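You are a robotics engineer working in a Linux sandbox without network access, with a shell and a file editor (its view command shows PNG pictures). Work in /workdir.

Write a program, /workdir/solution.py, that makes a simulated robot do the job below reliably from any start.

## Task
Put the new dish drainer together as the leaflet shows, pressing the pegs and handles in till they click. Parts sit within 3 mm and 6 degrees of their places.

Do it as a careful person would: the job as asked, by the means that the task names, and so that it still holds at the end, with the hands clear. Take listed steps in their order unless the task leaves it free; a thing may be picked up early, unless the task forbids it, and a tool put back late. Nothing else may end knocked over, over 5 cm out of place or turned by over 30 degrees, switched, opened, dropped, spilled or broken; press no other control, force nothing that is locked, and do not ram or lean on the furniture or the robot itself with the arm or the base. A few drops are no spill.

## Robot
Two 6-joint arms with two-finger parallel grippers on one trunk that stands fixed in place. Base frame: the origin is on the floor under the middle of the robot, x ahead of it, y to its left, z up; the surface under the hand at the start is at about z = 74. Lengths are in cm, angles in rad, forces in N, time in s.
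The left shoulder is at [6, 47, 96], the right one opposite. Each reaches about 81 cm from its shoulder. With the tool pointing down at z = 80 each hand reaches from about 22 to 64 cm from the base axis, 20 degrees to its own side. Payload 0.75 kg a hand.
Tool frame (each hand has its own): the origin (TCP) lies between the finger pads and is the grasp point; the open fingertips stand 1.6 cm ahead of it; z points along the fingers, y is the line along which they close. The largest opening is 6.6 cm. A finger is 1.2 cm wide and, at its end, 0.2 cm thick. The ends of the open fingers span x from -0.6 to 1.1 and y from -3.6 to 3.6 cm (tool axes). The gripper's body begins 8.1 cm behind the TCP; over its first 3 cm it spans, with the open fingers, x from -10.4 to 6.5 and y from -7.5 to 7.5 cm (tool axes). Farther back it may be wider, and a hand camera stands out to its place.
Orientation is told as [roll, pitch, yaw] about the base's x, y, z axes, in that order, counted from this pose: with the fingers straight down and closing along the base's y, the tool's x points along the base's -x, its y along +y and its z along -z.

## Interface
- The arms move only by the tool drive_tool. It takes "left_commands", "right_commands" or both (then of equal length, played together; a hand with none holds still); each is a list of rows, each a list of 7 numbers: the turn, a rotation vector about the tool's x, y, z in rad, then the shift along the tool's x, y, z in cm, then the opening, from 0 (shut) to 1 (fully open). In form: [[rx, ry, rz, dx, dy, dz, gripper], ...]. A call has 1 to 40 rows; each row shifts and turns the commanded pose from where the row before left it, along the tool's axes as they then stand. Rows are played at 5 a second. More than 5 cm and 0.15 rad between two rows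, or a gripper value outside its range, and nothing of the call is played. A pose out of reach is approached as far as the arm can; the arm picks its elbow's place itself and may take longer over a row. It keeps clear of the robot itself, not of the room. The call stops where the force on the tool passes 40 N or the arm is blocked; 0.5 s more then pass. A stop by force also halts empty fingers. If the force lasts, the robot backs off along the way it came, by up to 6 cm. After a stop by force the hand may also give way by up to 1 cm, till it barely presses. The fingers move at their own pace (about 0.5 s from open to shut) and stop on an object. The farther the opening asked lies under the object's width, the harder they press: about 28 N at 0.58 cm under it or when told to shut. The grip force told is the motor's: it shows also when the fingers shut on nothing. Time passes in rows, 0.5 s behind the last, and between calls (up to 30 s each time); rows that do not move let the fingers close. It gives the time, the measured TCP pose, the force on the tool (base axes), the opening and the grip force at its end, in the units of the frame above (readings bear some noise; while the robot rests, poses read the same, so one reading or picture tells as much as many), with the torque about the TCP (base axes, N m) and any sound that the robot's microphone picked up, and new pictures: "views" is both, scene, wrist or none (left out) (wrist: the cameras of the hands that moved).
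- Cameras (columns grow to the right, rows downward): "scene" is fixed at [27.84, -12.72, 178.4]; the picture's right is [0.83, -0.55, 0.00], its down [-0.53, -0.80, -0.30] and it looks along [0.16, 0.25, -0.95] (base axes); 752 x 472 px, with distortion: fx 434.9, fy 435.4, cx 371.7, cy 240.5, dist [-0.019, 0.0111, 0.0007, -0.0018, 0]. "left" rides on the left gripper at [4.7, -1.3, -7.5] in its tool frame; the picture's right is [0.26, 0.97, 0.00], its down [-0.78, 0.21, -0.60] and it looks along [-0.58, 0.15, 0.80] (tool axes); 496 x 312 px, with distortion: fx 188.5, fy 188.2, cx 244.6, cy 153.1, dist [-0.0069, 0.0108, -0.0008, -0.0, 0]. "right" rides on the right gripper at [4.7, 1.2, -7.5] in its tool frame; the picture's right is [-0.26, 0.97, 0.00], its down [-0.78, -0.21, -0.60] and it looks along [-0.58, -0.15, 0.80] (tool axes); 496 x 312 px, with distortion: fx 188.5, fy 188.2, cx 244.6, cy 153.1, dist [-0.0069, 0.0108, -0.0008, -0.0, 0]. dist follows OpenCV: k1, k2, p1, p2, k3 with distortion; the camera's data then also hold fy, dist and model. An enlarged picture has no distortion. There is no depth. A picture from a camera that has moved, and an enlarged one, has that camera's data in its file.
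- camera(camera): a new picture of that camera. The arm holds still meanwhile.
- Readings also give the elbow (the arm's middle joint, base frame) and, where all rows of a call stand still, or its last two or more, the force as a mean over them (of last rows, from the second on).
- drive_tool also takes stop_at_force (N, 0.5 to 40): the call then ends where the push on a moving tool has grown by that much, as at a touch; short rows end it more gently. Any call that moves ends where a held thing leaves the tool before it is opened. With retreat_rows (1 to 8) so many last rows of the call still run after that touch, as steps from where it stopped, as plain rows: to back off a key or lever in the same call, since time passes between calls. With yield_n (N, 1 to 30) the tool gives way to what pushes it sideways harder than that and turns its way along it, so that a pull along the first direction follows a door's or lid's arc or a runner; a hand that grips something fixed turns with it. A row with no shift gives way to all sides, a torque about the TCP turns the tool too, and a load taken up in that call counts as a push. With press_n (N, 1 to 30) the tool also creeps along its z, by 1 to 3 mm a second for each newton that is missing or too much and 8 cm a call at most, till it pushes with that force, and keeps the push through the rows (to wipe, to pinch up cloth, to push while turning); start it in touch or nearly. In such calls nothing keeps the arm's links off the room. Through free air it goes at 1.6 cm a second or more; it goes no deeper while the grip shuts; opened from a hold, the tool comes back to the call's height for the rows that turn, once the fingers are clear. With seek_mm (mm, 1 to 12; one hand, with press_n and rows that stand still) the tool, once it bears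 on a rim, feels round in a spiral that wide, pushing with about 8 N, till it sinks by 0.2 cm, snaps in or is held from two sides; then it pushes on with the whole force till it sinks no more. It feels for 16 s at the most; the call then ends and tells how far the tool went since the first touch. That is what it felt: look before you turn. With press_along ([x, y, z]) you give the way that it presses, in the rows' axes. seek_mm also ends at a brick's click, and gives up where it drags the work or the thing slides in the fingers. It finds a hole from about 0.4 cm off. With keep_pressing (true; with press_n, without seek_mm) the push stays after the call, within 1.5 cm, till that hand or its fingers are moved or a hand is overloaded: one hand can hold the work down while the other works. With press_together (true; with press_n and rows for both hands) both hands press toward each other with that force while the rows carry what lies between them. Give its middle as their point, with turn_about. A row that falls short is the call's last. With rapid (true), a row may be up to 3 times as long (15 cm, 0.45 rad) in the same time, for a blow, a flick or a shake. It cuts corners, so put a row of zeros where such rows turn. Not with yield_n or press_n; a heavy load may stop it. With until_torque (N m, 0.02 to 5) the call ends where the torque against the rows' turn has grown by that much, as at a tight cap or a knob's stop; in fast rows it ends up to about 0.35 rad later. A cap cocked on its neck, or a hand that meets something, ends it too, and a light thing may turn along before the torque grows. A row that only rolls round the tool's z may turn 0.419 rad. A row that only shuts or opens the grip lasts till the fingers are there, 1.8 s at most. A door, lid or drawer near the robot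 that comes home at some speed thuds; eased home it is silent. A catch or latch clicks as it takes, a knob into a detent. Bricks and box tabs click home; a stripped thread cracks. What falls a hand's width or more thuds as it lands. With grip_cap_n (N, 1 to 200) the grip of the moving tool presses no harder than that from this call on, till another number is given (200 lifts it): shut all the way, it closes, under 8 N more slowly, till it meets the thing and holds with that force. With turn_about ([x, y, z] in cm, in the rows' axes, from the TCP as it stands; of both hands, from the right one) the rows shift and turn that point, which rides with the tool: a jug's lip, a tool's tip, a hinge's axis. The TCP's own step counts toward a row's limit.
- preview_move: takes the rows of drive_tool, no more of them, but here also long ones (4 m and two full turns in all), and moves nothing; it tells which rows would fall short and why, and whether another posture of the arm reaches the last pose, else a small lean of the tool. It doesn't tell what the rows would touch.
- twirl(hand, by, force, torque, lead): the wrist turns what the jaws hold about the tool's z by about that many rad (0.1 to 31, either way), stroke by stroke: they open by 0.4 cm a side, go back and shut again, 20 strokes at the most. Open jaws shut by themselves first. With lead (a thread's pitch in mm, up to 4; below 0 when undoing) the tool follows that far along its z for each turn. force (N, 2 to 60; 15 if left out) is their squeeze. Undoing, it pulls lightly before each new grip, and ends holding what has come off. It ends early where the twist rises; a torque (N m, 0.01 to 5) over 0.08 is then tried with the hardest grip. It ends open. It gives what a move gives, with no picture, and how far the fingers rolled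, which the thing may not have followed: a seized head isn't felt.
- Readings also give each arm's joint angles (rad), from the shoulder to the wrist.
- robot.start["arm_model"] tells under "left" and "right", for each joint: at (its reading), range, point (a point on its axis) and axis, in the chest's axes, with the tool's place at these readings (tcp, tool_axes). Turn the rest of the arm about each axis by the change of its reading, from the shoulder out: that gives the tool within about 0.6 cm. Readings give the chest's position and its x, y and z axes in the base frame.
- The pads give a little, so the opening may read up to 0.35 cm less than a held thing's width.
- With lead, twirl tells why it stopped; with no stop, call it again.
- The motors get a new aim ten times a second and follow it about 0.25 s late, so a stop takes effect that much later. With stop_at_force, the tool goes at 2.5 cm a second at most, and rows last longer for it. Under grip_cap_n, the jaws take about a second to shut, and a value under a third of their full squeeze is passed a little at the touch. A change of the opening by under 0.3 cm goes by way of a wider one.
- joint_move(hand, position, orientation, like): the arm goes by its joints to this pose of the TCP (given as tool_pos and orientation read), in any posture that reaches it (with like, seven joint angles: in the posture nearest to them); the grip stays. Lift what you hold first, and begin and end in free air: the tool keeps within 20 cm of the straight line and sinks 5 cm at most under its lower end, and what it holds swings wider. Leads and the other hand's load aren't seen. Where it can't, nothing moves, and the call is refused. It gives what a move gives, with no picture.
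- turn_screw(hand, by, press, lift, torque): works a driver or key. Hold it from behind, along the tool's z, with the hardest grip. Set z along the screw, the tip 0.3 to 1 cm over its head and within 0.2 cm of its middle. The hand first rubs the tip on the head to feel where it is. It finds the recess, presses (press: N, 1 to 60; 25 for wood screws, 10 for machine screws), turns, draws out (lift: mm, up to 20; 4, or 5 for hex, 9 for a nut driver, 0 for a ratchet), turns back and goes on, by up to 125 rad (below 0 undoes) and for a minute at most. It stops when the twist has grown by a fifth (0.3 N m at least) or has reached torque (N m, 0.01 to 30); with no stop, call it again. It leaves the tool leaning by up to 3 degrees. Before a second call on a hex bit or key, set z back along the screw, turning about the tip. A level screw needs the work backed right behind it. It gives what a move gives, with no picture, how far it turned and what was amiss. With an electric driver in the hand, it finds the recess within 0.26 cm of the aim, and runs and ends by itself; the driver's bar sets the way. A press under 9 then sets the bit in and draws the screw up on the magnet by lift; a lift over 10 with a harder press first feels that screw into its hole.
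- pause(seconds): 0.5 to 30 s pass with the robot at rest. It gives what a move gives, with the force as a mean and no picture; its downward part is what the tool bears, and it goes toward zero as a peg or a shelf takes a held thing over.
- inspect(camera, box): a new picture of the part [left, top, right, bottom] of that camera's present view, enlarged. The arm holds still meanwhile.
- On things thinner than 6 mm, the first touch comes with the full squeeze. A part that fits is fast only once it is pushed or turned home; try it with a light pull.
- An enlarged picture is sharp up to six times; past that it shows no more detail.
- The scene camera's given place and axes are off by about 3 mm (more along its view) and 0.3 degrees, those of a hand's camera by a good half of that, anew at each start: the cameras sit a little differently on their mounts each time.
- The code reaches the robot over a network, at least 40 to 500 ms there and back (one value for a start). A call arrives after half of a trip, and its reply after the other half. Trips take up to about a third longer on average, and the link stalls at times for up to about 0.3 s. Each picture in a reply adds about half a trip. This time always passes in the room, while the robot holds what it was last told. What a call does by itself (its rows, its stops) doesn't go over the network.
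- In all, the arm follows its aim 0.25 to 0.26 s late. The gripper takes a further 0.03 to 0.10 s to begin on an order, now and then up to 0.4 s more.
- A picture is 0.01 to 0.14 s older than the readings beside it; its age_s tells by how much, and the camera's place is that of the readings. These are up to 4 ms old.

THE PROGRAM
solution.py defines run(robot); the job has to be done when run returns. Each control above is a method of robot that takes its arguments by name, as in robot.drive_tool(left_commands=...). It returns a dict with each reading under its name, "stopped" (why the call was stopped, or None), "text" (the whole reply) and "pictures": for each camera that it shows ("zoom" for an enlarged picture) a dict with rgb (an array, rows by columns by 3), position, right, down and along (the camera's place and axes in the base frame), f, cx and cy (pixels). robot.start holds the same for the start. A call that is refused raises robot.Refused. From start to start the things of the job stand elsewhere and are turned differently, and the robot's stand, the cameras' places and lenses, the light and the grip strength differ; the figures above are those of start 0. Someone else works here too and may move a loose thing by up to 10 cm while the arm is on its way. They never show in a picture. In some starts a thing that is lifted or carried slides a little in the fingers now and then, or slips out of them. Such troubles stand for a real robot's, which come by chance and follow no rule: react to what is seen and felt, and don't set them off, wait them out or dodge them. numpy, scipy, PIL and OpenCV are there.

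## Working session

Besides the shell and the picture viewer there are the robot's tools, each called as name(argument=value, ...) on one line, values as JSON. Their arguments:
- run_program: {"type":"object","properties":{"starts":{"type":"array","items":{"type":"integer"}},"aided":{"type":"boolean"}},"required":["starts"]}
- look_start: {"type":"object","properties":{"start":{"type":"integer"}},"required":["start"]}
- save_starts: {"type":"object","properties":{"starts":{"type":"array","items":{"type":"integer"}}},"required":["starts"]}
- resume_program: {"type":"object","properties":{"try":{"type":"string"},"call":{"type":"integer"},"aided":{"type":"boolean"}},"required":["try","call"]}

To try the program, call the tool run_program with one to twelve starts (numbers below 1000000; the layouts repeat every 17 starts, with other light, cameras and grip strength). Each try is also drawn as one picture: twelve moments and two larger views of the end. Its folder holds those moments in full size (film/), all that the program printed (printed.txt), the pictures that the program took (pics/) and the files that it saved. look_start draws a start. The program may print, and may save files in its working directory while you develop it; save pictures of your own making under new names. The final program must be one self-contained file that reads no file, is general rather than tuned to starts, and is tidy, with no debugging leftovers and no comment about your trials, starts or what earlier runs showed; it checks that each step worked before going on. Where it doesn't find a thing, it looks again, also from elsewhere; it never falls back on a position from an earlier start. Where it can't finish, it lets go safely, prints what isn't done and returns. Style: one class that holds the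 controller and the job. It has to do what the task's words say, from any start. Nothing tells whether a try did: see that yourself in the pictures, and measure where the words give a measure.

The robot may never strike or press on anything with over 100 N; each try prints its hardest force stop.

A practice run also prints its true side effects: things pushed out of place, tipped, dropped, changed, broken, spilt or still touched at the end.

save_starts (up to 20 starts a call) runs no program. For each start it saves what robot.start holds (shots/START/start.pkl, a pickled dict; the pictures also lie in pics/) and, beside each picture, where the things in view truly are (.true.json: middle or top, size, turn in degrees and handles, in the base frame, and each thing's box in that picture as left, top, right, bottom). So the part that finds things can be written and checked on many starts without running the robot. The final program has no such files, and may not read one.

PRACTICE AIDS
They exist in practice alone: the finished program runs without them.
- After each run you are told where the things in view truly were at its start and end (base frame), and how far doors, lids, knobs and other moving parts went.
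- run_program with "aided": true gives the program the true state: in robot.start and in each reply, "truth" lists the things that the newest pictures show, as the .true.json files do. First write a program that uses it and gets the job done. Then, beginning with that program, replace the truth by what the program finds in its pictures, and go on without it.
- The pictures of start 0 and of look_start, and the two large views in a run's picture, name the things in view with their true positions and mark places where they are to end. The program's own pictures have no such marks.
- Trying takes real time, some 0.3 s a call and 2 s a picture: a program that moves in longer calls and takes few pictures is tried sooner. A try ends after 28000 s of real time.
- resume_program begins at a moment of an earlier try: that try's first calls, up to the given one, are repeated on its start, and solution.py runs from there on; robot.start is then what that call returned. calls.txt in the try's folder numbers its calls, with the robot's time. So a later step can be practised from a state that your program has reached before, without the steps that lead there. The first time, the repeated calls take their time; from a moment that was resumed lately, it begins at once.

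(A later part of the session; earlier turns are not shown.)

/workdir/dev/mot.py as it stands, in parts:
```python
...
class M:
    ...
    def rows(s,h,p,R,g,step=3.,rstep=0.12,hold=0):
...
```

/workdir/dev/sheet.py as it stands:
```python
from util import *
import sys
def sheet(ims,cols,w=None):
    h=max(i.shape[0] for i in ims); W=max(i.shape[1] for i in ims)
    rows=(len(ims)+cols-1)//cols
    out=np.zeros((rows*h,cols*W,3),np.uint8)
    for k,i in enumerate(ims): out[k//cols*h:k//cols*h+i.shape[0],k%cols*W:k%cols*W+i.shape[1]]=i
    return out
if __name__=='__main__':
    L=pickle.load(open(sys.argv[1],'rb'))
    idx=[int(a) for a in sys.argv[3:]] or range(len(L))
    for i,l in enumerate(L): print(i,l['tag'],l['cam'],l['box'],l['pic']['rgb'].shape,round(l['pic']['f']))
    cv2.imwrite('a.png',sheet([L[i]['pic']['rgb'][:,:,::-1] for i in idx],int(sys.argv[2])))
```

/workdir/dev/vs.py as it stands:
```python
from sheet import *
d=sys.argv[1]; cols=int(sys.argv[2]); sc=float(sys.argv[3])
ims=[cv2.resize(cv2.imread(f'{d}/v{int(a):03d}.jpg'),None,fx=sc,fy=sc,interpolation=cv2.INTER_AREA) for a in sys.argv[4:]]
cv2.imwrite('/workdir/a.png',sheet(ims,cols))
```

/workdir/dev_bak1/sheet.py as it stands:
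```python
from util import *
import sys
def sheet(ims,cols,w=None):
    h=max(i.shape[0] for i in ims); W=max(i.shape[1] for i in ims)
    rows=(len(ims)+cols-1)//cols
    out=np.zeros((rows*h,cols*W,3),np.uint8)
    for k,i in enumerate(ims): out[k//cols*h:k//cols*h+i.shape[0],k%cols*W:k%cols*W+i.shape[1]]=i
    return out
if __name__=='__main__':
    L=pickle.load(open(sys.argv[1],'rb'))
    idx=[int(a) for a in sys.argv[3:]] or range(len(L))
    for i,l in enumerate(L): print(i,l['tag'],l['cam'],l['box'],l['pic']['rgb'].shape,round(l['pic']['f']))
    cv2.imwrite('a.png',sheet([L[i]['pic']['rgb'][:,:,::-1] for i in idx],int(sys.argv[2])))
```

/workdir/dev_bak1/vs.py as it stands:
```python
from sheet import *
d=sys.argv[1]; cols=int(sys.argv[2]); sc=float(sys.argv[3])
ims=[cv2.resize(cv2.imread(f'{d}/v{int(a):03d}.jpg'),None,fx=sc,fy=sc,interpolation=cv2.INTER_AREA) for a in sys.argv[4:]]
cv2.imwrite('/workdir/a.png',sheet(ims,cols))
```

View /workdir/a.png

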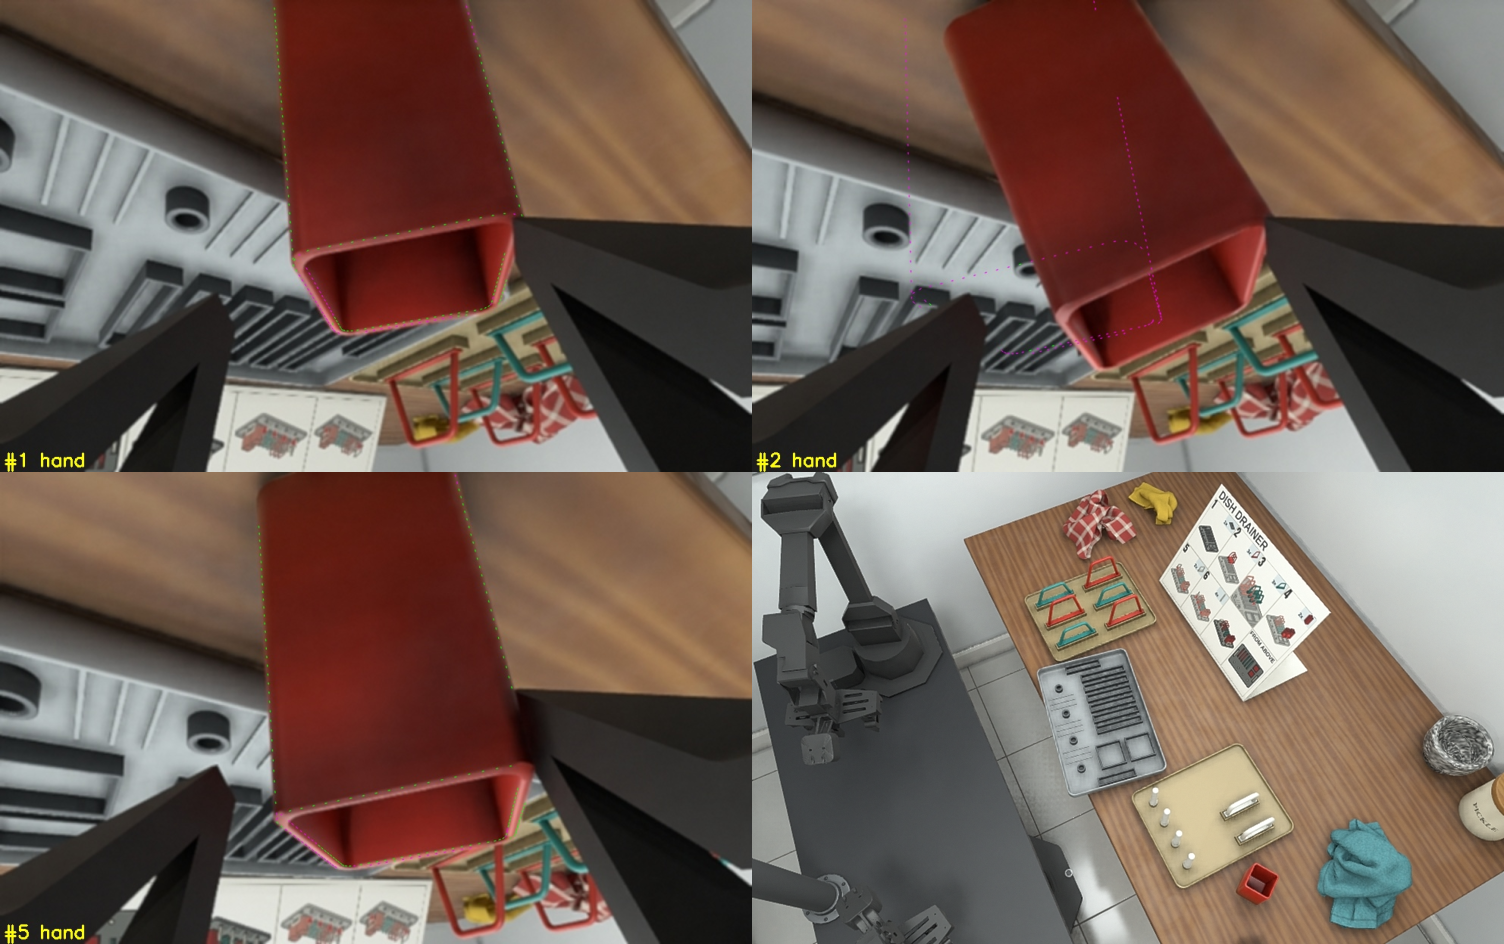

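```bash
cd /workdir; tail -42 runs/016_start5/log.txt | grep -v settle | cut -c1-150; echo; tail -12 runs/016_start2/log.txt | cut -c1-150; echo;  grep -A75 "FIT (cup" runs/016_start0/log.txt | grep -v settle | cut -c1-150 | head -50
```

```text
300 held 0.85 0.86 [0.06 -0.02 0.00 | 0.3 0.3 0.3] 
300 hand base 0.54 [0.13 1.30 0.36 | -3.3 1.5 6.1] #35
304 held 0.89 0.89 [0.01 -0.01 -0.01 | 0.1 0.2 0.0] 
304 hand base 0.57 [0.03 1.27 0.33 | -3.2 1.3 6.8] #36
313 over 0 [-0.01 0.08 1.38 | 0.3 0.3 0.3] TRUE d [-0.13  0.39] z 1.8 yaw 1 tilt 2 base [47.2, 2.5] 10.0 
314 down [0.00 0.04 0.81 | -0.0 0.1 -0.1] TRUE d [-0.13  0.39] z 1.2 yaw 0 tilt 1 base [47.2, 2.5] 10.0 
316 touch [-0.18 0.12 0.56 | 0.1 0.4 -0.0] TRUE d [-0.23  0.49] z 1.0 yaw 1 tilt 3 base [47.2, 2.5] 10.0 
318 touch [-0.35 0.27 0.21 | 0.3 0.7 -0.1] TRUE d [-0.33  0.89] z 0.8 yaw 0 tilt 8 base [47.2, 2.5] 10.0 
320 touch [-0.37 0.30 0.12 | 0.4 0.6 -0.2] TRUE d [-0.33  0.89] z 0.8 yaw 0 tilt 8 base [47.2, 2.5] 10.0 
321 held 0.70 0.83 [0.42 0.33 -0.16 | -2.7 3.9 0.6] 
321 hand base 0.56 [0.01 1.29 0.29 | -3.1 1.1 6.8] #37
321 seated [-0.06 0.76 0.21 | 4.5 -1.7 0.1] 
321 RESULT low 0 
325 hand base 0.57 [0.05 1.30 0.36 | -3.3 1.3 6.6] #38
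325 CHECK low 0.83 [0.04 0.09 -0.08 | -0.8 0.6 -1.5] TRUE d [-0.13  0.79] z 0.8 yaw 0 tilt 7 base [47.2, 2.5] 10.0 #39
325 FIT (low -0.20 4.20 1.57) left 0.13 0.20 
331 hand hoop_tray 0.55 [0.07 1.47 0.30 | -3.2 1.5 5.8] #40
334 hand hoop_tray 0.57 [-0.03 1.50 0.26 | -3.0 1.2 5.9] #41
334 part 0.83 [-0.00 -0.07 0.00 | -0.6 -0.1 -0.2] 
340 grip 0.66 25.50 
343 held 0.88 0.89 [-0.07 0.11 0.05 | -2.7 -0.3 0.6] 
343 lifted 0.66 #42
347 held 0.81 0.84 [0.03 0.00 0.02 | 0.1 0.2 0.1] 
347 hand base 0.55 [0.23 1.13 0.55 | -2.9 1.9 6.0] #43
351 held 0.86 0.85 [0.01 -0.00 -0.01 | 0.1 0.1 0.0] 
351 hand base 0.51 [0.10 1.24 0.44 | -3.2 1.4 6.6] #44
355 over 0 [-0.02 -0.10 1.58 | 0.1 0.1 -0.1] TRUE d [ 0.03 -0.  ] z 1.8 yaw 0 tilt 0 base [47.2, 2.5] 10.0 
357 down [-0.01 -0.02 0.80 | 0.2 0.0 0.0] TRUE d [0.03 0.1 ] z 1.0 yaw 0 tilt 0 base [47.2, 2.5] 10.0 
359 touch [-0.38 0.31 0.07 | 1.0 0.9 -0.4] TRUE d [ 0.03 -0.2 ] z 0.3 yaw 0 tilt 3 base [46.9, 3.1] 10.0 
361 touch [-0.43 0.62 -0.17 | 1.6 1.0 -0.4] TRUE d [ 0.03 -0.1 ] z 0.1 yaw 0 tilt 0 base [46.9, 3.1] 10.0 
363 touch [-0.49 0.67 -0.17 | 1.8 1.1 -0.5] TRUE d [-0.07 -0.  ] z 0.1 yaw 0 tilt 0 base [46.9, 3.1] 10.0 
364 held 0.88 0.90 [-0.06 0.02 -0.08 | -0.4 -0.2 -0.2] 
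364 hand base 0.26 [-0.21 1.02 0.53 | 0.3 2.9 6.7] #45
364 TROUBLE the base is not where it was 

662 touch [-0.03 -0.07 1.13 | -0.5 0.0 0.6] TRUE d [-0.14 -0.21] z 1.3 yaw 2 tilt 0 base [37.4, 13.2] -95.0 
665 held 0.65 0.65 [0.08 -0.02 -0.01 | 0.2 0.7 0.1] 
665 hand base 0.66 [1.24 1.25 0.02 | 0.3 1.9 0.1] #79
668 settle [ 0.04 -0.08  0.02] 
668 over 2 [0.21 -0.08 1.72 | 0.1 -0.0 -0.1] TRUE d [ 0.06 -0.11] z 1.8 yaw 0 tilt 1 base [37.4, 13.2] -95.0 
671 down [0.17 -0.10 1.14 | -0.2 -0.1 -0.3] TRUE d [-0.04 -0.11] z 1.2 yaw 0 tilt 1 base [37.4, 13.2] -95.0 
673 touch [-0.09 0.18 0.58 | -0.0 0.3 -0.1] TRUE d [-0.04  0.09] z 0.8 yaw 0 tilt 1 base [37.2, 13.3] -95.0 
675 touch [-0.36 0.41 0.04 | 0.2 0.7 -0.3] TRUE d [-0.14 -0.01] z 0.1 yaw 0 tilt 1 base [37.0, 13.6] -95.0 
677 touch [-0.44 0.46 -0.03 | 0.0 0.7 -0.3] TRUE d [-0.04  0.09] z 0.1 yaw 0 tilt 0 base [36.9, 13.6] -95.0 
678 held 0.52 0.52 [0.02 0.06 -0.01 | -0.4 0.1 0.0] 
678 hand base 0.34 [1.39 0.86 0.05 | -0.4 3.1 -0.9] #80
678 TROUBLE the base is not where it was 

566 FIT (cup 9.50 7.20 0) left 0.00 0.00 
575 hand cup 0.90 [-0.12 0.48 0.21 | -1.0 -1.3 2.5] #62
578 hand cup 0.87 [-0.06 0.38 0.24 | -0.1 -0.3 2.4] #63
586 grip 5.10 28.00 
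589 held 0.68 0.68 [-0.07 0.00 -0.01 | -0.6 -0.7 -0.2] 
589 lifted 5.10 #64
594 held 0.64 0.64 [-0.11 0.18 0.06 | -1.0 -0.1 0.4] 
594 hand base 0.65 [0.11 -0.43 0.26 | -0.8 -0.8 2.0] #65
598 held 0.66 0.66 [0.01 0.01 -0.00 | -0.1 0.1 -0.0] 
598 hand base 0.53 [0.11 -0.36 0.15 | -1.2 -0.8 2.2] #66
609 over 0 [-0.07 0.09 1.44 | 0.2 0.3 -0.1] TRUE d [ 0.16 -0.2 ] z 1.6 yaw 0 tilt 1 base [44.5, 14.1] 19.0 
611 down [0.23 -0.07 1.08 | -0.2 -0.5 -0.0] TRUE d [ 0.36 -0.2 ] z 1.3 yaw 0 tilt 2 base [44.5, 14.0] 19.0 
613 touch [0.24 -0.08 1.07 | -0.4 -0.7 -0.0] TRUE d [ 0.36 -0.2 ] z 1.3 yaw 0 tilt 2 base [44.5, 14.0] 19.0 
616 held 0.65 0.65 [0.00 -0.00 0.00 | 0.0 0.0 0.0] 
616 hand base 0.64 [0.12 -0.39 0.18 | -1.0 -0.8 2.2] #67
620 over 1 [-0.02 0.08 1.79 | -0.0 0.0 0.1] TRUE d [ 0.16 -0.  ] z 1.9 yaw 0 tilt 1 base [44.5, 14.0] 19.0 
622 down [0.20 -0.07 1.11 | -0.2 -0.3 -0.3] TRUE d [ 0.36 -0.2 ] z 1.3 yaw 0 tilt 1 base [44.5, 14.0] 19.0 
624 touch [0.25 -0.10 1.10 | -0.3 -0.4 -0.2] TRUE d [ 0.36 -0.2 ] z 1.3 yaw 0 tilt 2 base [44.5, 14.0] 19.0 
628 held 0.64 0.64 [-0.00 -0.00 0.00 | 0.0 0.0 -0.1] 
628 hand base 0.63 [0.12 -0.42 0.21 | -0.8 -0.6 2.2] #68
631 over 2 [0.16 0.07 1.84 | -0.1 -0.1 -0.1] TRUE d [ 0.36 -0.  ] z 1.9 yaw 0 tilt 1 base [44.5, 14.0] 19.0 
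634 down [0.37 -0.11 1.16 | -0.2 -0.4 -0.0] TRUE d [ 0.56 -0.2 ] z 1.3 yaw 0 tilt 2 base [44.5, 14.0] 19.0 
636 touch [0.39 -0.11 1.14 | -0.2 -0.4 -0.0] TRUE d [ 0.56 -0.2 ] z 1.3 yaw 0 tilt 2 base [44.5, 14.0] 19.0 
639 held 0.63 0.63 [0.01 0.01 -0.00 | -0.1 0.1 -0.1] 
639 hand base 0.63 [-0.06 -0.50 0.14 | -0.6 -1.7 2.3] #69
647 over 3 [-0.09 0.18 1.41 | -0.1 0.1 0.2] TRUE d [0.26 0.1 ] z 1.6 yaw 0 tilt 0 base [44.5, 14.0] 19.0 
649 down [0.21 -0.01 1.07 | -0.1 -0.6 -0.0] TRUE d [ 0.46 -0.1 ] z 1.2 yaw -1 tilt 1 base [44.5, 14.0] 19.0 
651 touch [0.19 0.00 1.06 | -0.1 -0.4 -0.0] TRUE d [ 0.46 -0.1 ] z 1.2 yaw -1 tilt 1 base [44.5, 14.0] 19.0 
655 held 0.63 0.63 [-0.00 -0.01 0.00 | 0.1 0.0 0.2] 
655 hand base 0.63 [0.08 -0.43 0.20 | -0.8 -0.9 2.1] #70
661 over 4 [-0.01 -0.16 1.87 | 0.1 0.2 -0.1] TRUE d [ 0.26 -0.3 ] z 2.0 yaw 0 tilt 1 base [44.5, 14.0] 19.0 
663 down [0.33 -0.32 1.12 | -0.2 -0.3 -0.1] TRUE d [ 0.46 -0.4 ] z 1.3 yaw 0 tilt 1 base [44.5, 14.0] 19.0 
665 touch [0.34 -0.32 1.12 | -0.1 -0.2 -0.1] TRUE d [ 0.46 -0.4 ] z 1.2 yaw 0 tilt 1 base [44.5, 14.0] 19.0 
669 held 0.63 0.63 [0.01 -0.00 0.01 | 0.1 0.1 0.1] 
669 hand base 0.64 [0.22 -0.41 0.18 | -0.8 -0.1 2.4] #71
677 over 5 [0.12 0.21 1.61 | 0.1 0.1 0.0] TRUE d [0.26 0.1 ] z 1.8 yaw 0 tilt 2 base [44.5, 14.0] 19.0 
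679 down [0.18 0.13 1.05 | -0.2 -0.5 0.2] TRUE d [0.26 0.1 ] z 1.2 yaw 0 tilt 2 base [44.5, 14.0] 19.0 
681 touch [0.15 0.16 1.04 | -0.2 -0.8 -0.1] TRUE d [0.16 0.1 ] z 1.2 yaw 0 tilt 2 base [44.5, 14.0] 19.0 
685 held 0.65 0.65 [-0.05 0.01 -0.03 | -0.1 -0.5 -0.2] 
685 hand base 0.56 [0.04 -0.41 0.20 | -0.8 -1.0 2.3] #72
693 over 6 [-0.19 -0.10 1.66 | 0.2 0.1 -0.3] TRUE d [ 0.06 -0.3 ] z 1.8 yaw -1 tilt 1 base [44.5, 14.0] 19.0 
695 down [0.03 -0.28 1.13 | -0.6 -0.3 0.5] TRUE d [ 0.16 -0.3 ] z 1.2 yaw 0 tilt 1 base [44.5, 14.0] 19.0 
697 touch [0.03 -0.28 1.11 | -0.9 -0.3 0.6] TRUE d [ 0.16 -0.3 ] z 1.2 yaw 0 tilt 2 base [44.5, 14.0] 19.0 
700 held 0.64 0.64 [-0.03 -0.02 0.01 | 0.2 -0.2 0.0] 
700 hand base 0.64 [0.14 -0.41 0.18 | -0.9 -0.6 2.2] #73
704 over 7 [0.34 0.13 1.46 | -0.2 -0.2 0.2] TRUE d [ 0.46 -0.  ] z 1.6 yaw 0 tilt 2 base [44.5, 14.0] 19.0 
706 down [0.36 0.03 1.09 | -0.2 -0.2 -0.1] TRUE d [ 0.46 -0.1 ] z 1.2 yaw 0 tilt 2 base [44.5, 14.0] 19.0 
708 touch [0.31 0.06 1.09 | -0.2 -0.1 0.2] TRUE d [ 0.46 -0.  ] z 1.2 yaw 0 tilt 2 base [44.5, 14.0] 19.0 
711 held 0.63 0.63 [0.02 -0.00 0.00 | 0.0 0.1 -0.0] 
711 hand base 0.61 [0.08 -0.37 0.17 | -1.1 -0.9 2.1] #74
```

```bash
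cd /workdir; cat > dev/st.py <<'E'
import re,sys,glob,numpy as np
np.set_printoptions(precision=2,suppress=True,linewidth=200)
H=dict(tall=4.7,low=3.3,cup=4.75,handle=3.25,peg=4.7)
num=r'(-?[\d.]+)'
for f in sorted(sum([glob.glob(a+'/log.txt') for a in sys.argv[1:]],[])):
    print('==',f); cur=None; rows=[]
    def flush():
        if cur and rows:
            e=np.array(rows); print('  ',cur,'n',len(e),'err',e.mean(0),'sd',e.std(0) if len(e)>2 else '')
    for l in open(f):
        m=re.search(r'FIT \((\w+) (\S+) (\S+) \S+\) (\w+) (\S+) (\S+)',l)
        if m: flush(); cur='%-6s %5s %-5s lean %s'%(m[1],m[2],m[4],m[6]); kind=m[1]; rows=[]
        m=re.search(r'over \d+ \[(.*?)\|(.*?)\] TRUE d \[(.*?)\] z (\S+)',l)
        if m:
            p=np.array(m[1].split(),float); r=np.radians(np.array(m[2].split(),float)); d=np.array(m[3].split(),float)
            c=p+np.cross(r,[0,0,H[kind]]); rows.append(np.r_[d-c[:2],float(m[4])-0.1-p[2]])
    flush()
E
python dev/st.py 'runs/016*'; python dev/vs.py runs/016_start5 2 0.6 36 37 39 44
```

```text
== runs/016_start0/log.txt
   tall   -11.80 left  lean 0.00 n 1 err [ 0.05 -0.08  0.17] sd 
   tall   -8.90 left  lean 0.20 n 2 err [0.12 0.1  0.05] sd 
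   tall   -6.00 left  lean 0.20 n 1 err [0.02 0.08 0.05] sd 
   low     2.70 left  lean 0.00 n 1 err [0.05 0.12 0.28] sd 
   low    -0.20 left  lean 0.00 n 2 err [ 0.15 -0.1   0.05] sd 
   low    -3.10 left  lean 0.12 n 1 err [ 0.05 -0.01  0.05] sd 
   cup     9.50 left  lean 0.00 n 12 err [ 0.21 -0.13  0.04] sd [0.06 0.06 0.04]
== runs/016_start13/log.txt
   tall   -11.80 left  lean 0.00 n 1 err [-0.07 -0.01  0.07] sd 
   tall   -8.90 left  lean 0.00 n 1 err [0.02 0.06 0.12] sd 
   tall   -6.00 left  lean 0.20 n 1 err [-0.05  0.08  0.01] sd 
   low     2.70 left  lean 0.20 n 2 err [-0.13  0.17  0.2 ] sd 
   low    -0.20 left  lean 0.00 n 1 err [0.11 0.02 0.07] sd 
   low    -3.10 left  lean 0.12 n 1 err [-0.    0.04  0.11] sd 
   cup     9.50 right lean 0.00 n 9 err [0.1  0.18 0.04] sd [0.05 0.03 0.04]
   cup     9.50 right lean 0.20 n 1 err [-0.02 -0.05  0.04] sd 
   handle -15.20 right lean 0.36 n 1 err [ 0.22 -0.06  0.03] sd 
   handle 15.20 right lean 0.12 n 1 err [0.08 0.07 0.02] sd 
   peg    -10.80 right lean 0.00 n 1 err [ 0.24 -0.1  -0.03] sd 
   peg    -3.60 right lean 0.00 n 1 err [0.07 0.19 0.07] sd 
   peg     3.60 right lean 0.00 n 2 err [ 0.    0.02 -0.25] sd 
   peg    10.80 right lean 0.00 n 1 err [ 0.06  0.   -0.27] sd 
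== runs/016_start2/log.txt
   tall   -6.00 left  lean 0.00 n 1 err [0.06 0.02 0.03] sd 
   tall   -8.90 left  lean 0.20 n 5 err [ 0.18 -0.07  0.02] sd [0.05 0.01 0.03]
   tall   -11.80 left  lean 0.20 n 1 err [ 0.04 -0.09 -0.04] sd 
   low    -3.10 left  lean 0.12 n 2 err [-0.1  -0.22  0.18] sd 
   low    -0.20 left  lean 0.00 n 1 err [-0.02 -0.07  0.03] sd 
   low     2.70 left  lean 0.00 n 1 err [-0.09 -0.04 -0.04] sd 
   cup     9.50 right lean 0.36 n 4 err [-0.04 -0.04  0.06] sd [0.03 0.03 0.02]
   cup     9.50 left  lean 0.20 n 3 err [-0.08 -0.15  0.  ] sd [0.05 0.1  0.06]
== runs/016_start4/log.txt
== runs/016_start5/log.txt
   tall   -11.80 left  lean 0.00 n 4 err [ 0.05 -0.23 -0.14] sd [0.03 0.06 0.07]
   tall   -8.90 left  lean 0.20 n 2 err [ 0.14 -0.02 -0.05] sd 
   tall   -6.00 left  lean 0.36 n 1 err [ 0.04  0.17 -0.02] sd 
   low     2.70 left  lean 0.23 n 1 err [-0.14  0.33  0.32] sd 
   low    -0.20 left  lean 0.20 n 1 err [0.04 0.11 0.12] sd 
== runs/016_start9/log.txt
   tall   -11.80 left  lean 0.00 n 1 err [0.18 0.08 0.04] sd 
   tall   -8.90 left  lean 0.00 n 1 err [ 0.03 -0.04  0.11] sd 
   tall   -6.00 left  lean 0.00 n 1 err [-0.04 -0.11  0.09] sd 
   low     2.70 left  lean 0.20 n 1 err [-0.02  0.03  0.08] sd 
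   low    -0.20 left  lean 0.00 n 1 err [ 0.11 -0.09  0.12] sd 
   low    -3.10 left  lean 0.12 n 2 err [ 0.   -0.04 -0.03] sd 
   cup     9.50 right lean 0.36 n 1 err [ 0.05 -0.14  0.11] sd 
   cup     9.50 right lean 0.20 n 1 err [-0.17 -0.15  0.1 ] sd 
   handle 15.20 right lean 0.12 n 11 err [ 0.57 -0.29 -0.37] sd [0.21 0.08 0.14]
   handle -15.20 right lean 0.23 n 1 err [-0.04 -0.11  0.1 ] sd 
   peg    10.80 right lean 0.20 n 1 err [ 0.14  0.01 -0.23] sd 
   peg     3.60 right lean 0.00 n 1 err [ 0.15 -0.05  0.02] sd 
   peg    -3.60 right lean 0.00 n 4 err [-0.03  0.03 -0.24] sd [0.02 0.02 0.04]
   peg    -10.80 right lean 0.00 n 1 err [ 0.13 -0.09 -0.04] sd 
```

View /workdir/a.png

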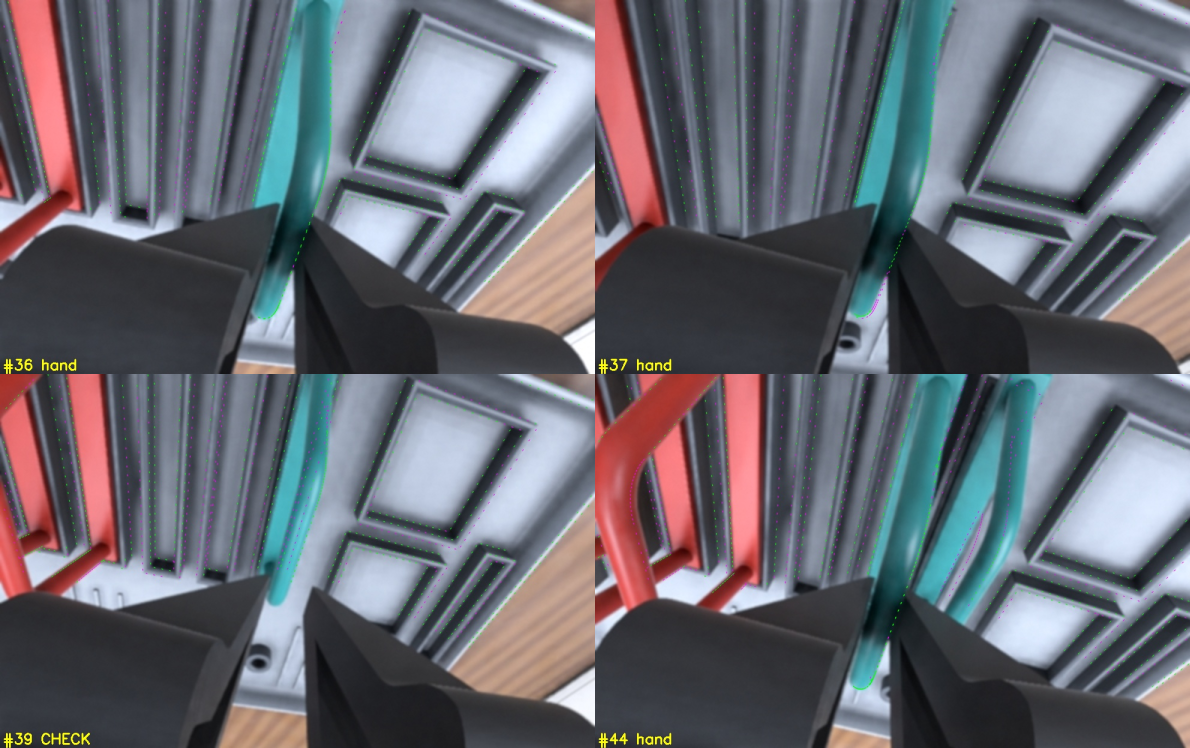

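```bash
cd /workdir; grep -A60 "FIT (handle 15" runs/016_start9/log.txt | grep -E "held|lifted|part|grip|over" | cut -c1-130 | head -16; echo; grep -h -E "FIT \((peg|handle)|push|heard|RESULT (peg|han)" runs/016_start13/log.txt | grep -A99 "FIT (handle" | cut -c1-110; python dev/vs.py runs/016_start9 2 0.6 $(grep -A14 "FIT (handle 15" runs/016_start9/log.txt | grep -o "#[0-9]*" | tr -d '#' | sed -n 2,5p)
```

```text
601 part 0.75 [-0.00 0.01 0.00 | 0.3 -0.0 0.3] 
607 grip 0.84 32.80 
610 held 0.53 0.66 [0.37 0.28 -0.47 | -1.2 -1.9 -0.5] 
610 lifted 0.84 #77
613 held 0.58 0.57 [-0.01 -0.02 0.01 | 0.3 0.0 -0.0] 
617 held 0.56 0.53 [-0.06 -0.02 0.04 | 0.2 -0.3 -0.2] 
624 over 0 [0.08 0.01 1.80 | -0.2 -0.0 -0.2] TRUE d [ 0.71 -0.18] z 1.4 yaw 0 tilt 4 base [37.2, 6.9] -84.0 
632 held 0.55 0.58 [0.03 0.02 0.00 | -0.6 0.0 -0.6] 
641 over 1 [0.01 -0.06 1.65 | 0.0 -0.0 -0.0] TRUE d [ 0.91 -0.38] z 1.4 yaw -1 tilt 8 base [37.2, 6.9] -84.0 
648 held 0.57 0.57 [0.15 -0.04 0.05 | 0.9 0.6 -0.1] 
652 over 2 [0.11 0.03 1.49 | -0.2 -0.0 -0.0] TRUE d [ 0.91 -0.38] z 1.3 yaw -1 tilt 8 base [37.2, 6.9] -84.0 
659 held 0.46 0.54 [-0.13 -0.18 -0.27 | 2.2 -0.4 0.1] 
662 over 3 [-0.10 0.13 1.77 | 0.0 -0.3 0.0] TRUE d [ 0.61 -0.18] z 1.3 yaw 0 tilt 10 base [37.2, 6.8] -84.0 
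668 held 0.41 0.46 [-0.09 -0.08 -0.02 | 0.8 -0.4 0.1] 
675 over 4 [-0.01 -0.21 1.85 | -0.1 0.2 0.2] TRUE d [ 0.61 -0.38] z 1.4 yaw 0 tilt 6 base [37.2, 6.8] -84.0 
682 held 0.53 0.54 [-0.05 -0.01 0.00 | 0.1 -0.1 -0.2] 

625 FIT (handle -15.20 0 1.57) right 0.54 0.36 
   heard: snap
663 RESULT handle 0 
666 FIT (handle 15.20 0 1.57) right 0.25 0.12 
   heard: snap
705 push 7 [-0.30 -0.26 -0.07 | -0.5 0.4 0.3] TRUE d [-0.08 -0.11] z 0.0 yaw 0 tilt 0 base [38.0, -6.1] -66.0 
707 RESULT handle 0 
710 FIT (peg -10.80 -7.20 0) right 0.00 0.00 
754 push 7 [0.03 0.00 0.32 | -0.2 -0.4 0.7] TRUE d [ 0.17 -0.04] z 0.4 yaw 1 tilt 2 base [38.0, -6.1] -66.0 
   heard: snap
756 push 10 [0.01 -0.05 -0.03 | -0.5 -0.6 0.9] TRUE d [ 0.17 -0.04] z 0.1 yaw 1 tilt 2 base [38.0, -6.1] -66.0
757 RESULT peg 0 
760 FIT (peg -3.60 -7.20 0) right 0.00 0.00 
805 push 7 [-0.02 -0.16 0.49 | -0.0 -0.0 0.2] TRUE d [0.04 0.04] z 0.7 yaw 0 tilt 0 base [38.0, -6.1] -66.0 
807 push 10 [-0.01 -0.42 0.08 | -0.3 0.1 0.1] TRUE d [ 0.04 -0.06] z 0.2 yaw -1 tilt 2 base [38.0, -6.1] -66.0
   heard: snap
808 push 13 [0.01 -0.49 -0.09 | -0.3 0.1 0.1] TRUE d [ 0.04 -0.16] z 0.1 yaw -2 tilt 2 base [38.0, -6.1] -66.0
810 RESULT peg 0 
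813 FIT (peg 3.60 -7.20 0) right 0.00 0.00 
859 push 7 [-0.06 -0.04 0.75 | 0.5 0.2 0.4] TRUE d [-0.09 -0.08] z 0.6 yaw 0 tilt 1 base [38.0, -6.2] -66.0 
   heard: snap
861 push 10 [-0.13 -0.27 0.28 | -0.0 0.5 0.6] TRUE d [-0.09 -0.18] z 0.1 yaw 0 tilt 2 base [38.0, -6.2] -66.0 
862 RESULT peg 1 
866 FIT (peg 10.80 -7.20 0) right 0.00 0.00 
897 push 7 [-0.07 -0.20 0.74 | -0.8 -0.0 0.2] TRUE d [-0.02 -0.11] z 0.6 yaw 0 tilt 1 base [38.0, -6.2] -66.0 
899 push 10 [-0.13 -0.30 0.48 | -1.1 0.1 0.0] TRUE d [-0.12 -0.11] z 0.3 yaw 0 tilt 1 base [38.0, -6.2] -66.0 
   heard: snap
901 push 13 [-0.12 -0.34 0.22 | -1.2 0.2 0.0] TRUE d [-0.12 -0.11] z 0.1 yaw 0 tilt 2 base [38.0, -6.2] -66.0 
902 RESULT peg 0 
```

View /workdir/a.png

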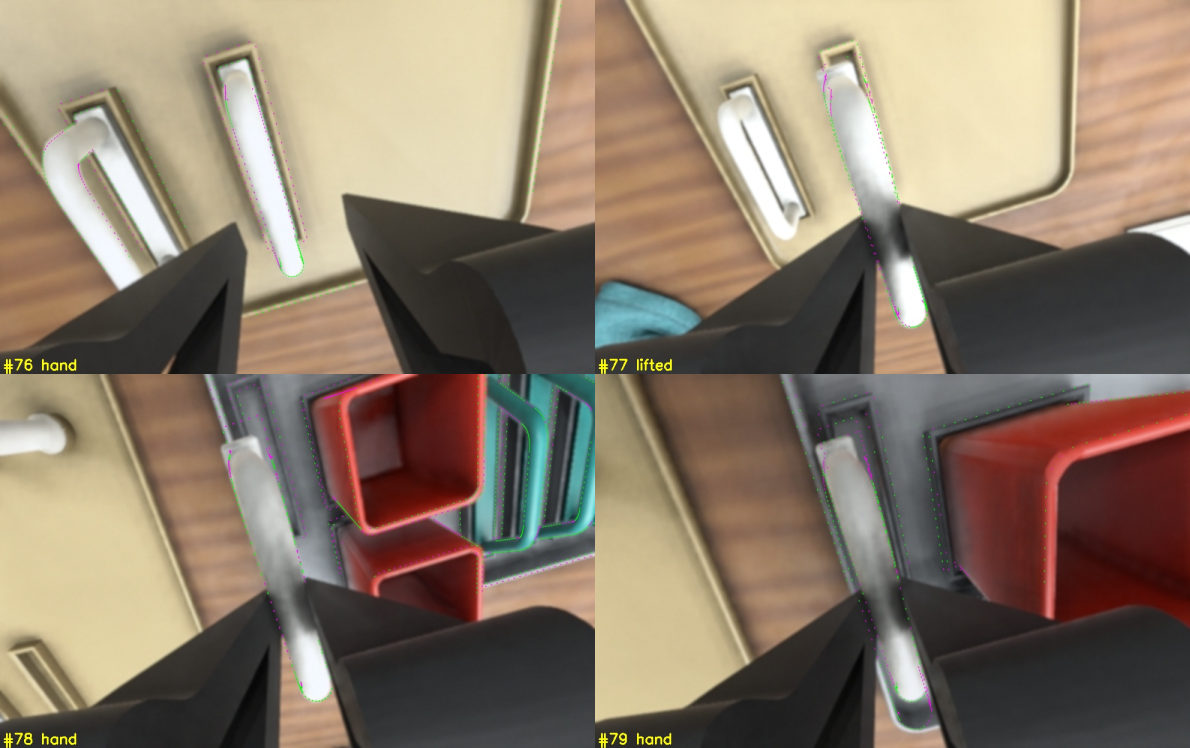

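```bash
cd /workdir; wc -l dev/*.py; cat dev/mk.sh; cat dev/a_geom.py dev/b_model.py
```

```text
    77 dev/a_geom.py
   139 dev/b_model.py
   158 dev/b_model_param.py
     3 dev/build.py
   272 dev/c_vision.py
    62 dev/cal0.py
    56 dev/cal1.py
    11 dev/cal2.py
   106 dev/d_arm.py
    94 dev/e_survey.py
   181 dev/e_zplan.py
   498 dev/f_job.py
    62 dev/g_dev.py
    19 dev/h1.py
    15 dev/h2.py
    10 dev/h3.py
    46 dev/h4.py
    38 dev/mot.py
    43 dev/p1.py
    19 dev/rect.py
    11 dev/s1.py
    18 dev/s2.py
    16 dev/s3.py
    13 dev/sheet.py
    17 dev/st.py
    16 dev/t1.py
    18 dev/t2.py
    18 dev/t3.py
    16 dev/t4.py
    20 dev/top.py
    22 dev/util.py
     4 dev/vs.py
    16 dev/x1.py
     9 dev/x2.py
    28 dev/x3.py
    14 dev/x4.py
  2165 total
cd /workdir; python dev/build.py a_geom.py b_model.py c_vision.py d_arm.py $(ls dev | grep '^e_.*py$') f_job.py g_dev.py $1 && python -c "import ast;ast.parse(open('solution.py').read())"; date
import math
from types import SimpleNamespace

import cv2
import numpy as np
from scipy.sparse import csr_matrix
from scipy.sparse.csgraph import dijkstra
from scipy.spatial.transform import Rotation

# ---------------------------------------------------------------- rigid motions

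UP = np.array([0.0, 0.0, 1.0])
TOOL_DOWN = np.diag([-1.0, 1.0, -1.0, 1.0])


def pose(place=(0, 0, 0), turn=(0, 0, 0)):
    """4 x 4 pose from a place and a rotation vector."""
    T = np.eye(4)
    T[:3, :3] = cv2.Rodrigues(np.asarray(turn, float))[0]
    T[:3, 3] = place
    return T


def flat(x, y, z, yaw=0.0):
    return pose((x, y, z), (0, 0, yaw))


def inverse(T):
    out = np.eye(4)
    out[:3, :3] = T[:3, :3].T
    out[:3, 3] = -T[:3, :3].T @ T[:3, 3]
    return out


def carry(T, points):
    return np.asarray(points, float) @ T[:3, :3].T + T[:3, 3]


def turn_of(T):
    return Rotation.from_matrix(T[:3, :3]).as_rotvec()


def yaw_of(T):
    return math.atan2(T[1, 0], T[0, 0])


def tilt_of(T):
    return math.acos(min(1.0, max(-1.0, T[2, 2])))


def wrap(angle, period=2 * math.pi):
    return (angle + period / 2) % period - period / 2


def unit(v):
    return v / np.maximum(np.linalg.norm(v, axis=-1, keepdims=True), 1e-9)


def moved(T, step):
    """T, or each of an array of poses, shifted by step[:3] and turned about its own origin by step[3:], in the outer axes."""
    out = T.copy()
    out[..., :3, :3] = pose(turn=step[3:])[:3, :3] @ T[..., :3, :3]
    out[..., :3, 3] += step[:3]
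    return out


def step_between(A, B):
    """The step with which moved() takes A to B."""
    return np.r_[B[:3, 3] - A[:3, 3], turn_of(B @ inverse(A))]


def lifted(T, height, aside=(0, 0)):
    out = T.copy()
    out[..., :3, 3] += [*aside, height]
    return out


# ---------------------------------------------------------------- shapes

# An edge is sought in one of these picture channels.
LIGHT, RED, TEAL, GLOW, PALE = range(5)
# Shades of faces, darkest first; only their order counts.
WALL, TOP, FLOOR, BRIM = 1, 2, 3, 4


def ring(hx, hy, radius, spacing):
    """Points and outward normals round a rounded rectangle of these half sizes."""
    points, normals = [], []
    for k in range(4):
        along, out = (hx, hy) if k % 2 else (hy, hx)
        n = np.array([math.cos(k * math.pi / 2), math.sin(k * math.pi / 2)])
        t = np.array([-n[1], n[0]])
        half = along - radius
        if half > 0.05:
            count = max(2, round(2 * half / spacing))
            for s in (np.arange(count) + 0.5) / count * 2 - 1:
                points.append(out * n + s * half * t)
                normals.append(n)
        if radius > 0.05:
            count = max(4, round(radius * math.pi / 2 / spacing))
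            for a in (np.arange(count) + 0.5) / count * math.pi / 2:
                m = math.cos(a) * n + math.sin(a) * t
                points.append((out - radius) * n + half * t + radius * m)
                normals.append(m)
    pad = np.zeros((len(points), 1))
    return np.hstack([points, pad]), np.hstack([normals, pad])


def swept(size, profile, at=(0, 0), outline=None, crease=LIGHT, spacing=0.4):
    """Edge samples of a cross-section swept round a rounded rectangle.

    profile: corners (inset, height, shade of the face that follows), from the outside inward.
    The first and the last one only give the direction of the faces beside them.
    A row of the result: point, tangent, two face normals, the two ways off the edge along these
    faces, their shades, convex or not, channel of the outline (-1: by shade), channel of the crease.
    """
    rows = []
    for before, (inset, z, shade), after in zip(profile, profile[1:], profile[2:]):
        points, n = ring(size[0] - inset, size[1] - inset, max(size[2] - inset, 0), spacing)
        a = unit(np.array([inset - before[0], z - before[1]]))
        b = unit(np.array([after[0] - inset, after[1] - z]))
        tags = [before[2], shade, a[0] * b[1] < a[1] * b[0], -1 if outline is None else outline, crease]
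        rows.append(np.hstack([points + [at[0], at[1], z], np.cross(UP, n),
                               a[1] * n + a[0] * UP, b[1] * n + b[0] * UP,
                               a[0] * n - a[1] * UP, b[1] * UP - b[0] * n, np.tile(tags, (len(n), 1))]))
    return np.vstack(rows)


def rod(path, radius, channel, spacing=0.25):
    """Samples along a round rod: centre, tangent, radius, channel of its outline."""
    path = np.asarray(path, float)
    run = np.r_[0, np.cumsum(np.linalg.norm(np.diff(path, axis=0), axis=1))]
    marks = np.concatenate([np.linspace(a, b, max(1, round((b - a) / spacing)), endpoint=False) for a, b in zip(run, run[1:])] + [run[-1:]])
    centres = np.column_stack([np.interp(marks, run, path[:, k]) for k in range(3)])
    radii = np.interp(marks, run[[0, -1]], np.broadcast_to(radius, 2))
    return np.column_stack([centres, unit(np.gradient(centres, axis=0)), radii, np.full(len(marks), channel)])


def block(hx, hy, radius, low, high):
    """Corners of a convex upright block."""
    rim = ring(hx, hy, max(radius, 0.06), 50)[0]
    return np.vstack([rim + low * UP, rim + high * UP])


def walls(size, thick, high, at=(0, 0)):
    """The four walls round a rectangle as boxes (low corner, high corner)."""
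    hx, hy = size[:2]
    spans = [(-hx, -hy, thick - hx, hy), (hx - thick, -hy, hx, hy), (-hx, -hy, hx, thick - hy), (-hx, hy - thick, hx, hy)]
    return [[x0 + at[0], y0 + at[1], 0, x1 + at[0], y1 + at[1], high] for x0, y0, x1, y1 in spans]


def shape(edges, rods=(), blocks=(), boxes=()):
    """edges and rods show in pictures, blocks and boxes hide what lies behind them, balls are kept clear of."""
    edges, rods = np.vstack(edges), np.vstack([np.zeros((0, 8)), *rods])
    high = edges[edges[:, 2] > 5, :3][::3]
    balls = np.vstack([rods[::2, [0, 1, 2, 6]], np.column_stack([high, np.zeros(len(high))])])
    return SimpleNamespace(edges=edges, rods=rods, blocks=list(blocks), boxes=np.reshape(boxes, (-1, 6)), balls=balls)


def dish_shape(size, high, sockets):
    """A shallow dish with a rim, and with bevelled sockets (place, half sizes) on its floor."""
    rim = [(0, 0, TOP), (0, high, BRIM), (RIM, high, TOP), (RIM, FLOOR_Z, FLOOR)]
    profile = [(-1, FLOOR_Z, FLOOR), (0, FLOOR_Z, WALL), (0, MOUTH_Z, TOP), (0.21, MOUTH_Z, TOP),
               (0.38, MOUTH_Z - 0.17, WALL), (0.38, FLOOR_Z, FLOOR), (0.5, FLOOR_Z, FLOOR)]
    edges, boxes = [swept(size, rim, outline=LIGHT)], walls(size, RIM, high)
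    for at, half in sockets:
        edges.append(swept(half, profile, at, spacing=0.2 if half[2] else 0.4))
        if not half[2]:
            boxes += walls(half, 0.38, MOUTH_Z - 0.17, at)
    return shape(edges, boxes=boxes)


def arch_shape(length, height, radius, spread, shoulder, bend, channel):
    """A hoop or a handle: a bent rod on a bar. It runs along x; the origin is under the bar's middle."""
    start, corner = np.array([spread, 0, 1.42]), np.array([shoulder, 0, height - radius])
    a, b = corner + bend * unit(start - corner), corner - [bend, 0, 0]
    half = [start] + [(1 - s) ** 2 * a + 2 * s * (1 - s) * corner + s * s * b for s in np.linspace(0, 1, 19)]
    path = half + [p * [-1, 1, 1] for p in half[::-1]]
    size = (length / 2, 0.6, 0)
    bar = swept(size, [(0.4, 0, TOP), (0, 0, TOP), (0, 1.42, TOP), (0.4, 1.42, TOP)], outline=channel, spacing=0.25)
    return shape([bar], [rod(path, radius, channel)], [block(*size, 0, 1.42)])


def peg_shape():
    collar = swept((0.88,) * 3, [(0.4, 1.25, TOP), (0, 1.25, TOP), (0, 1.74, TOP), (0.2, 2.0, TOP)], outline=PALE, spacing=0.12)
    cap = swept((0.6,) * 3, [(0, 5, TOP), (0, 9.1, TOP), (0.08, 9.27, TOP), (0.25, 9.35, TOP), (0.55, 9.35, TOP)], outline=PALE, spacing=0.15)
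    return shape([collar, cap], [rod([(0, 0, 2.2), (0, 0, 8.9)], (0.68, 0.6), PALE)],
                 [block(0.88, 0.88, 0.88, 1.25, 1.74), block(0.5, 0.5, 0.5, 0, 1.25)])


def cup_shape():
    profile = [(0.4, 0, WALL), (0.15, 0, WALL), (0, 0.15, WALL), (0, 9.47, TOP), (0.25, 9.47, WALL), (0.25, 5, WALL)]
    corners = [rod([(x, y, 0.3), (x, y, 9.3)], 0.6, RED) for x in (-2, 2) for y in (-2, 2)]
    return shape([swept((2.6, 2.6, 0.6), profile, outline=RED, crease=GLOW, spacing=0.25)], corners, [block(2.6, 2.6, 0.6, 0.1, 9.5)])


TABLE_Z, FLOOR_Z, MOUTH_Z, RIM = 74.0, 0.4, 1.6, 0.27
QUARTER = math.pi / 2

# Where the parts go, in the leaflet's order: kind, place on the base (x toward the cups) and turn.
SEATS = ([("tall", -11.8 + 2.9 * k, 4.2, QUARTER) for k in range(3)] + [("low", -11.8 + 2.9 * k, 4.2, QUARTER) for k in range(3, 6)]
         + [("cup", 9.5, y, 0) for y in (0.2, 7.2)] + [("handle", x, 0, QUARTER) for x in (-15.2, 15.2)]
         + [("peg", x, -7.2, 0) for x in (-10.8, -3.6, 3.6, 10.8)])
SOCKET = dict(tall=(1.0, 5.6, 0), low=(1.0, 5.6, 0), cup=(3.01, 3.01, 0), handle=(1.0, 4.4, 0), peg=(0.95, 0.95, 0.95))

# Where the packing trays hold them.
HOLDERS = dict(hoop_tray=[("tall" if (x > 0) == (y != 0) else "low", x, y) for x in (-7, 7) for y in (-7, 0, 7)],
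               peg_tray=[("handle", 6, y) for y in (-2, -8)] + [("peg", -10.5, y) for y in (-7.5, -2.5, 2.5, 7.5)])
HOLDER = dict(tall=(5.68, 1.06, 0), low=(5.68, 1.06, 0), handle=(4.47, 1.06, 0), peg=(0.94, 0.94, 0.94))

SHAPES = dict(base=dish_shape((17, 11.5, 1.65), 2.22, [((x, y), SOCKET[kind]) for kind, x, y, _ in SEATS]),
              tall=arch_shape(10.4, 9.28, 0.35, 4.58, 2.8, 1.05, RED), low=arch_shape(10.4, 6.5, 0.35, 4.58, 2.8, 1.0, TEAL),
              handle=arch_shape(8.0, 6.45, 0.47, 3.45, 3.12, 1.15, PALE), peg=peg_shape(), cup=cup_shape(),
              **{tray: dish_shape((14.5, 11.5, 1.8), 1.3, [((x, y), HOLDER[kind]) for kind, x, y in held]) for tray, held in HOLDERS.items()})
```

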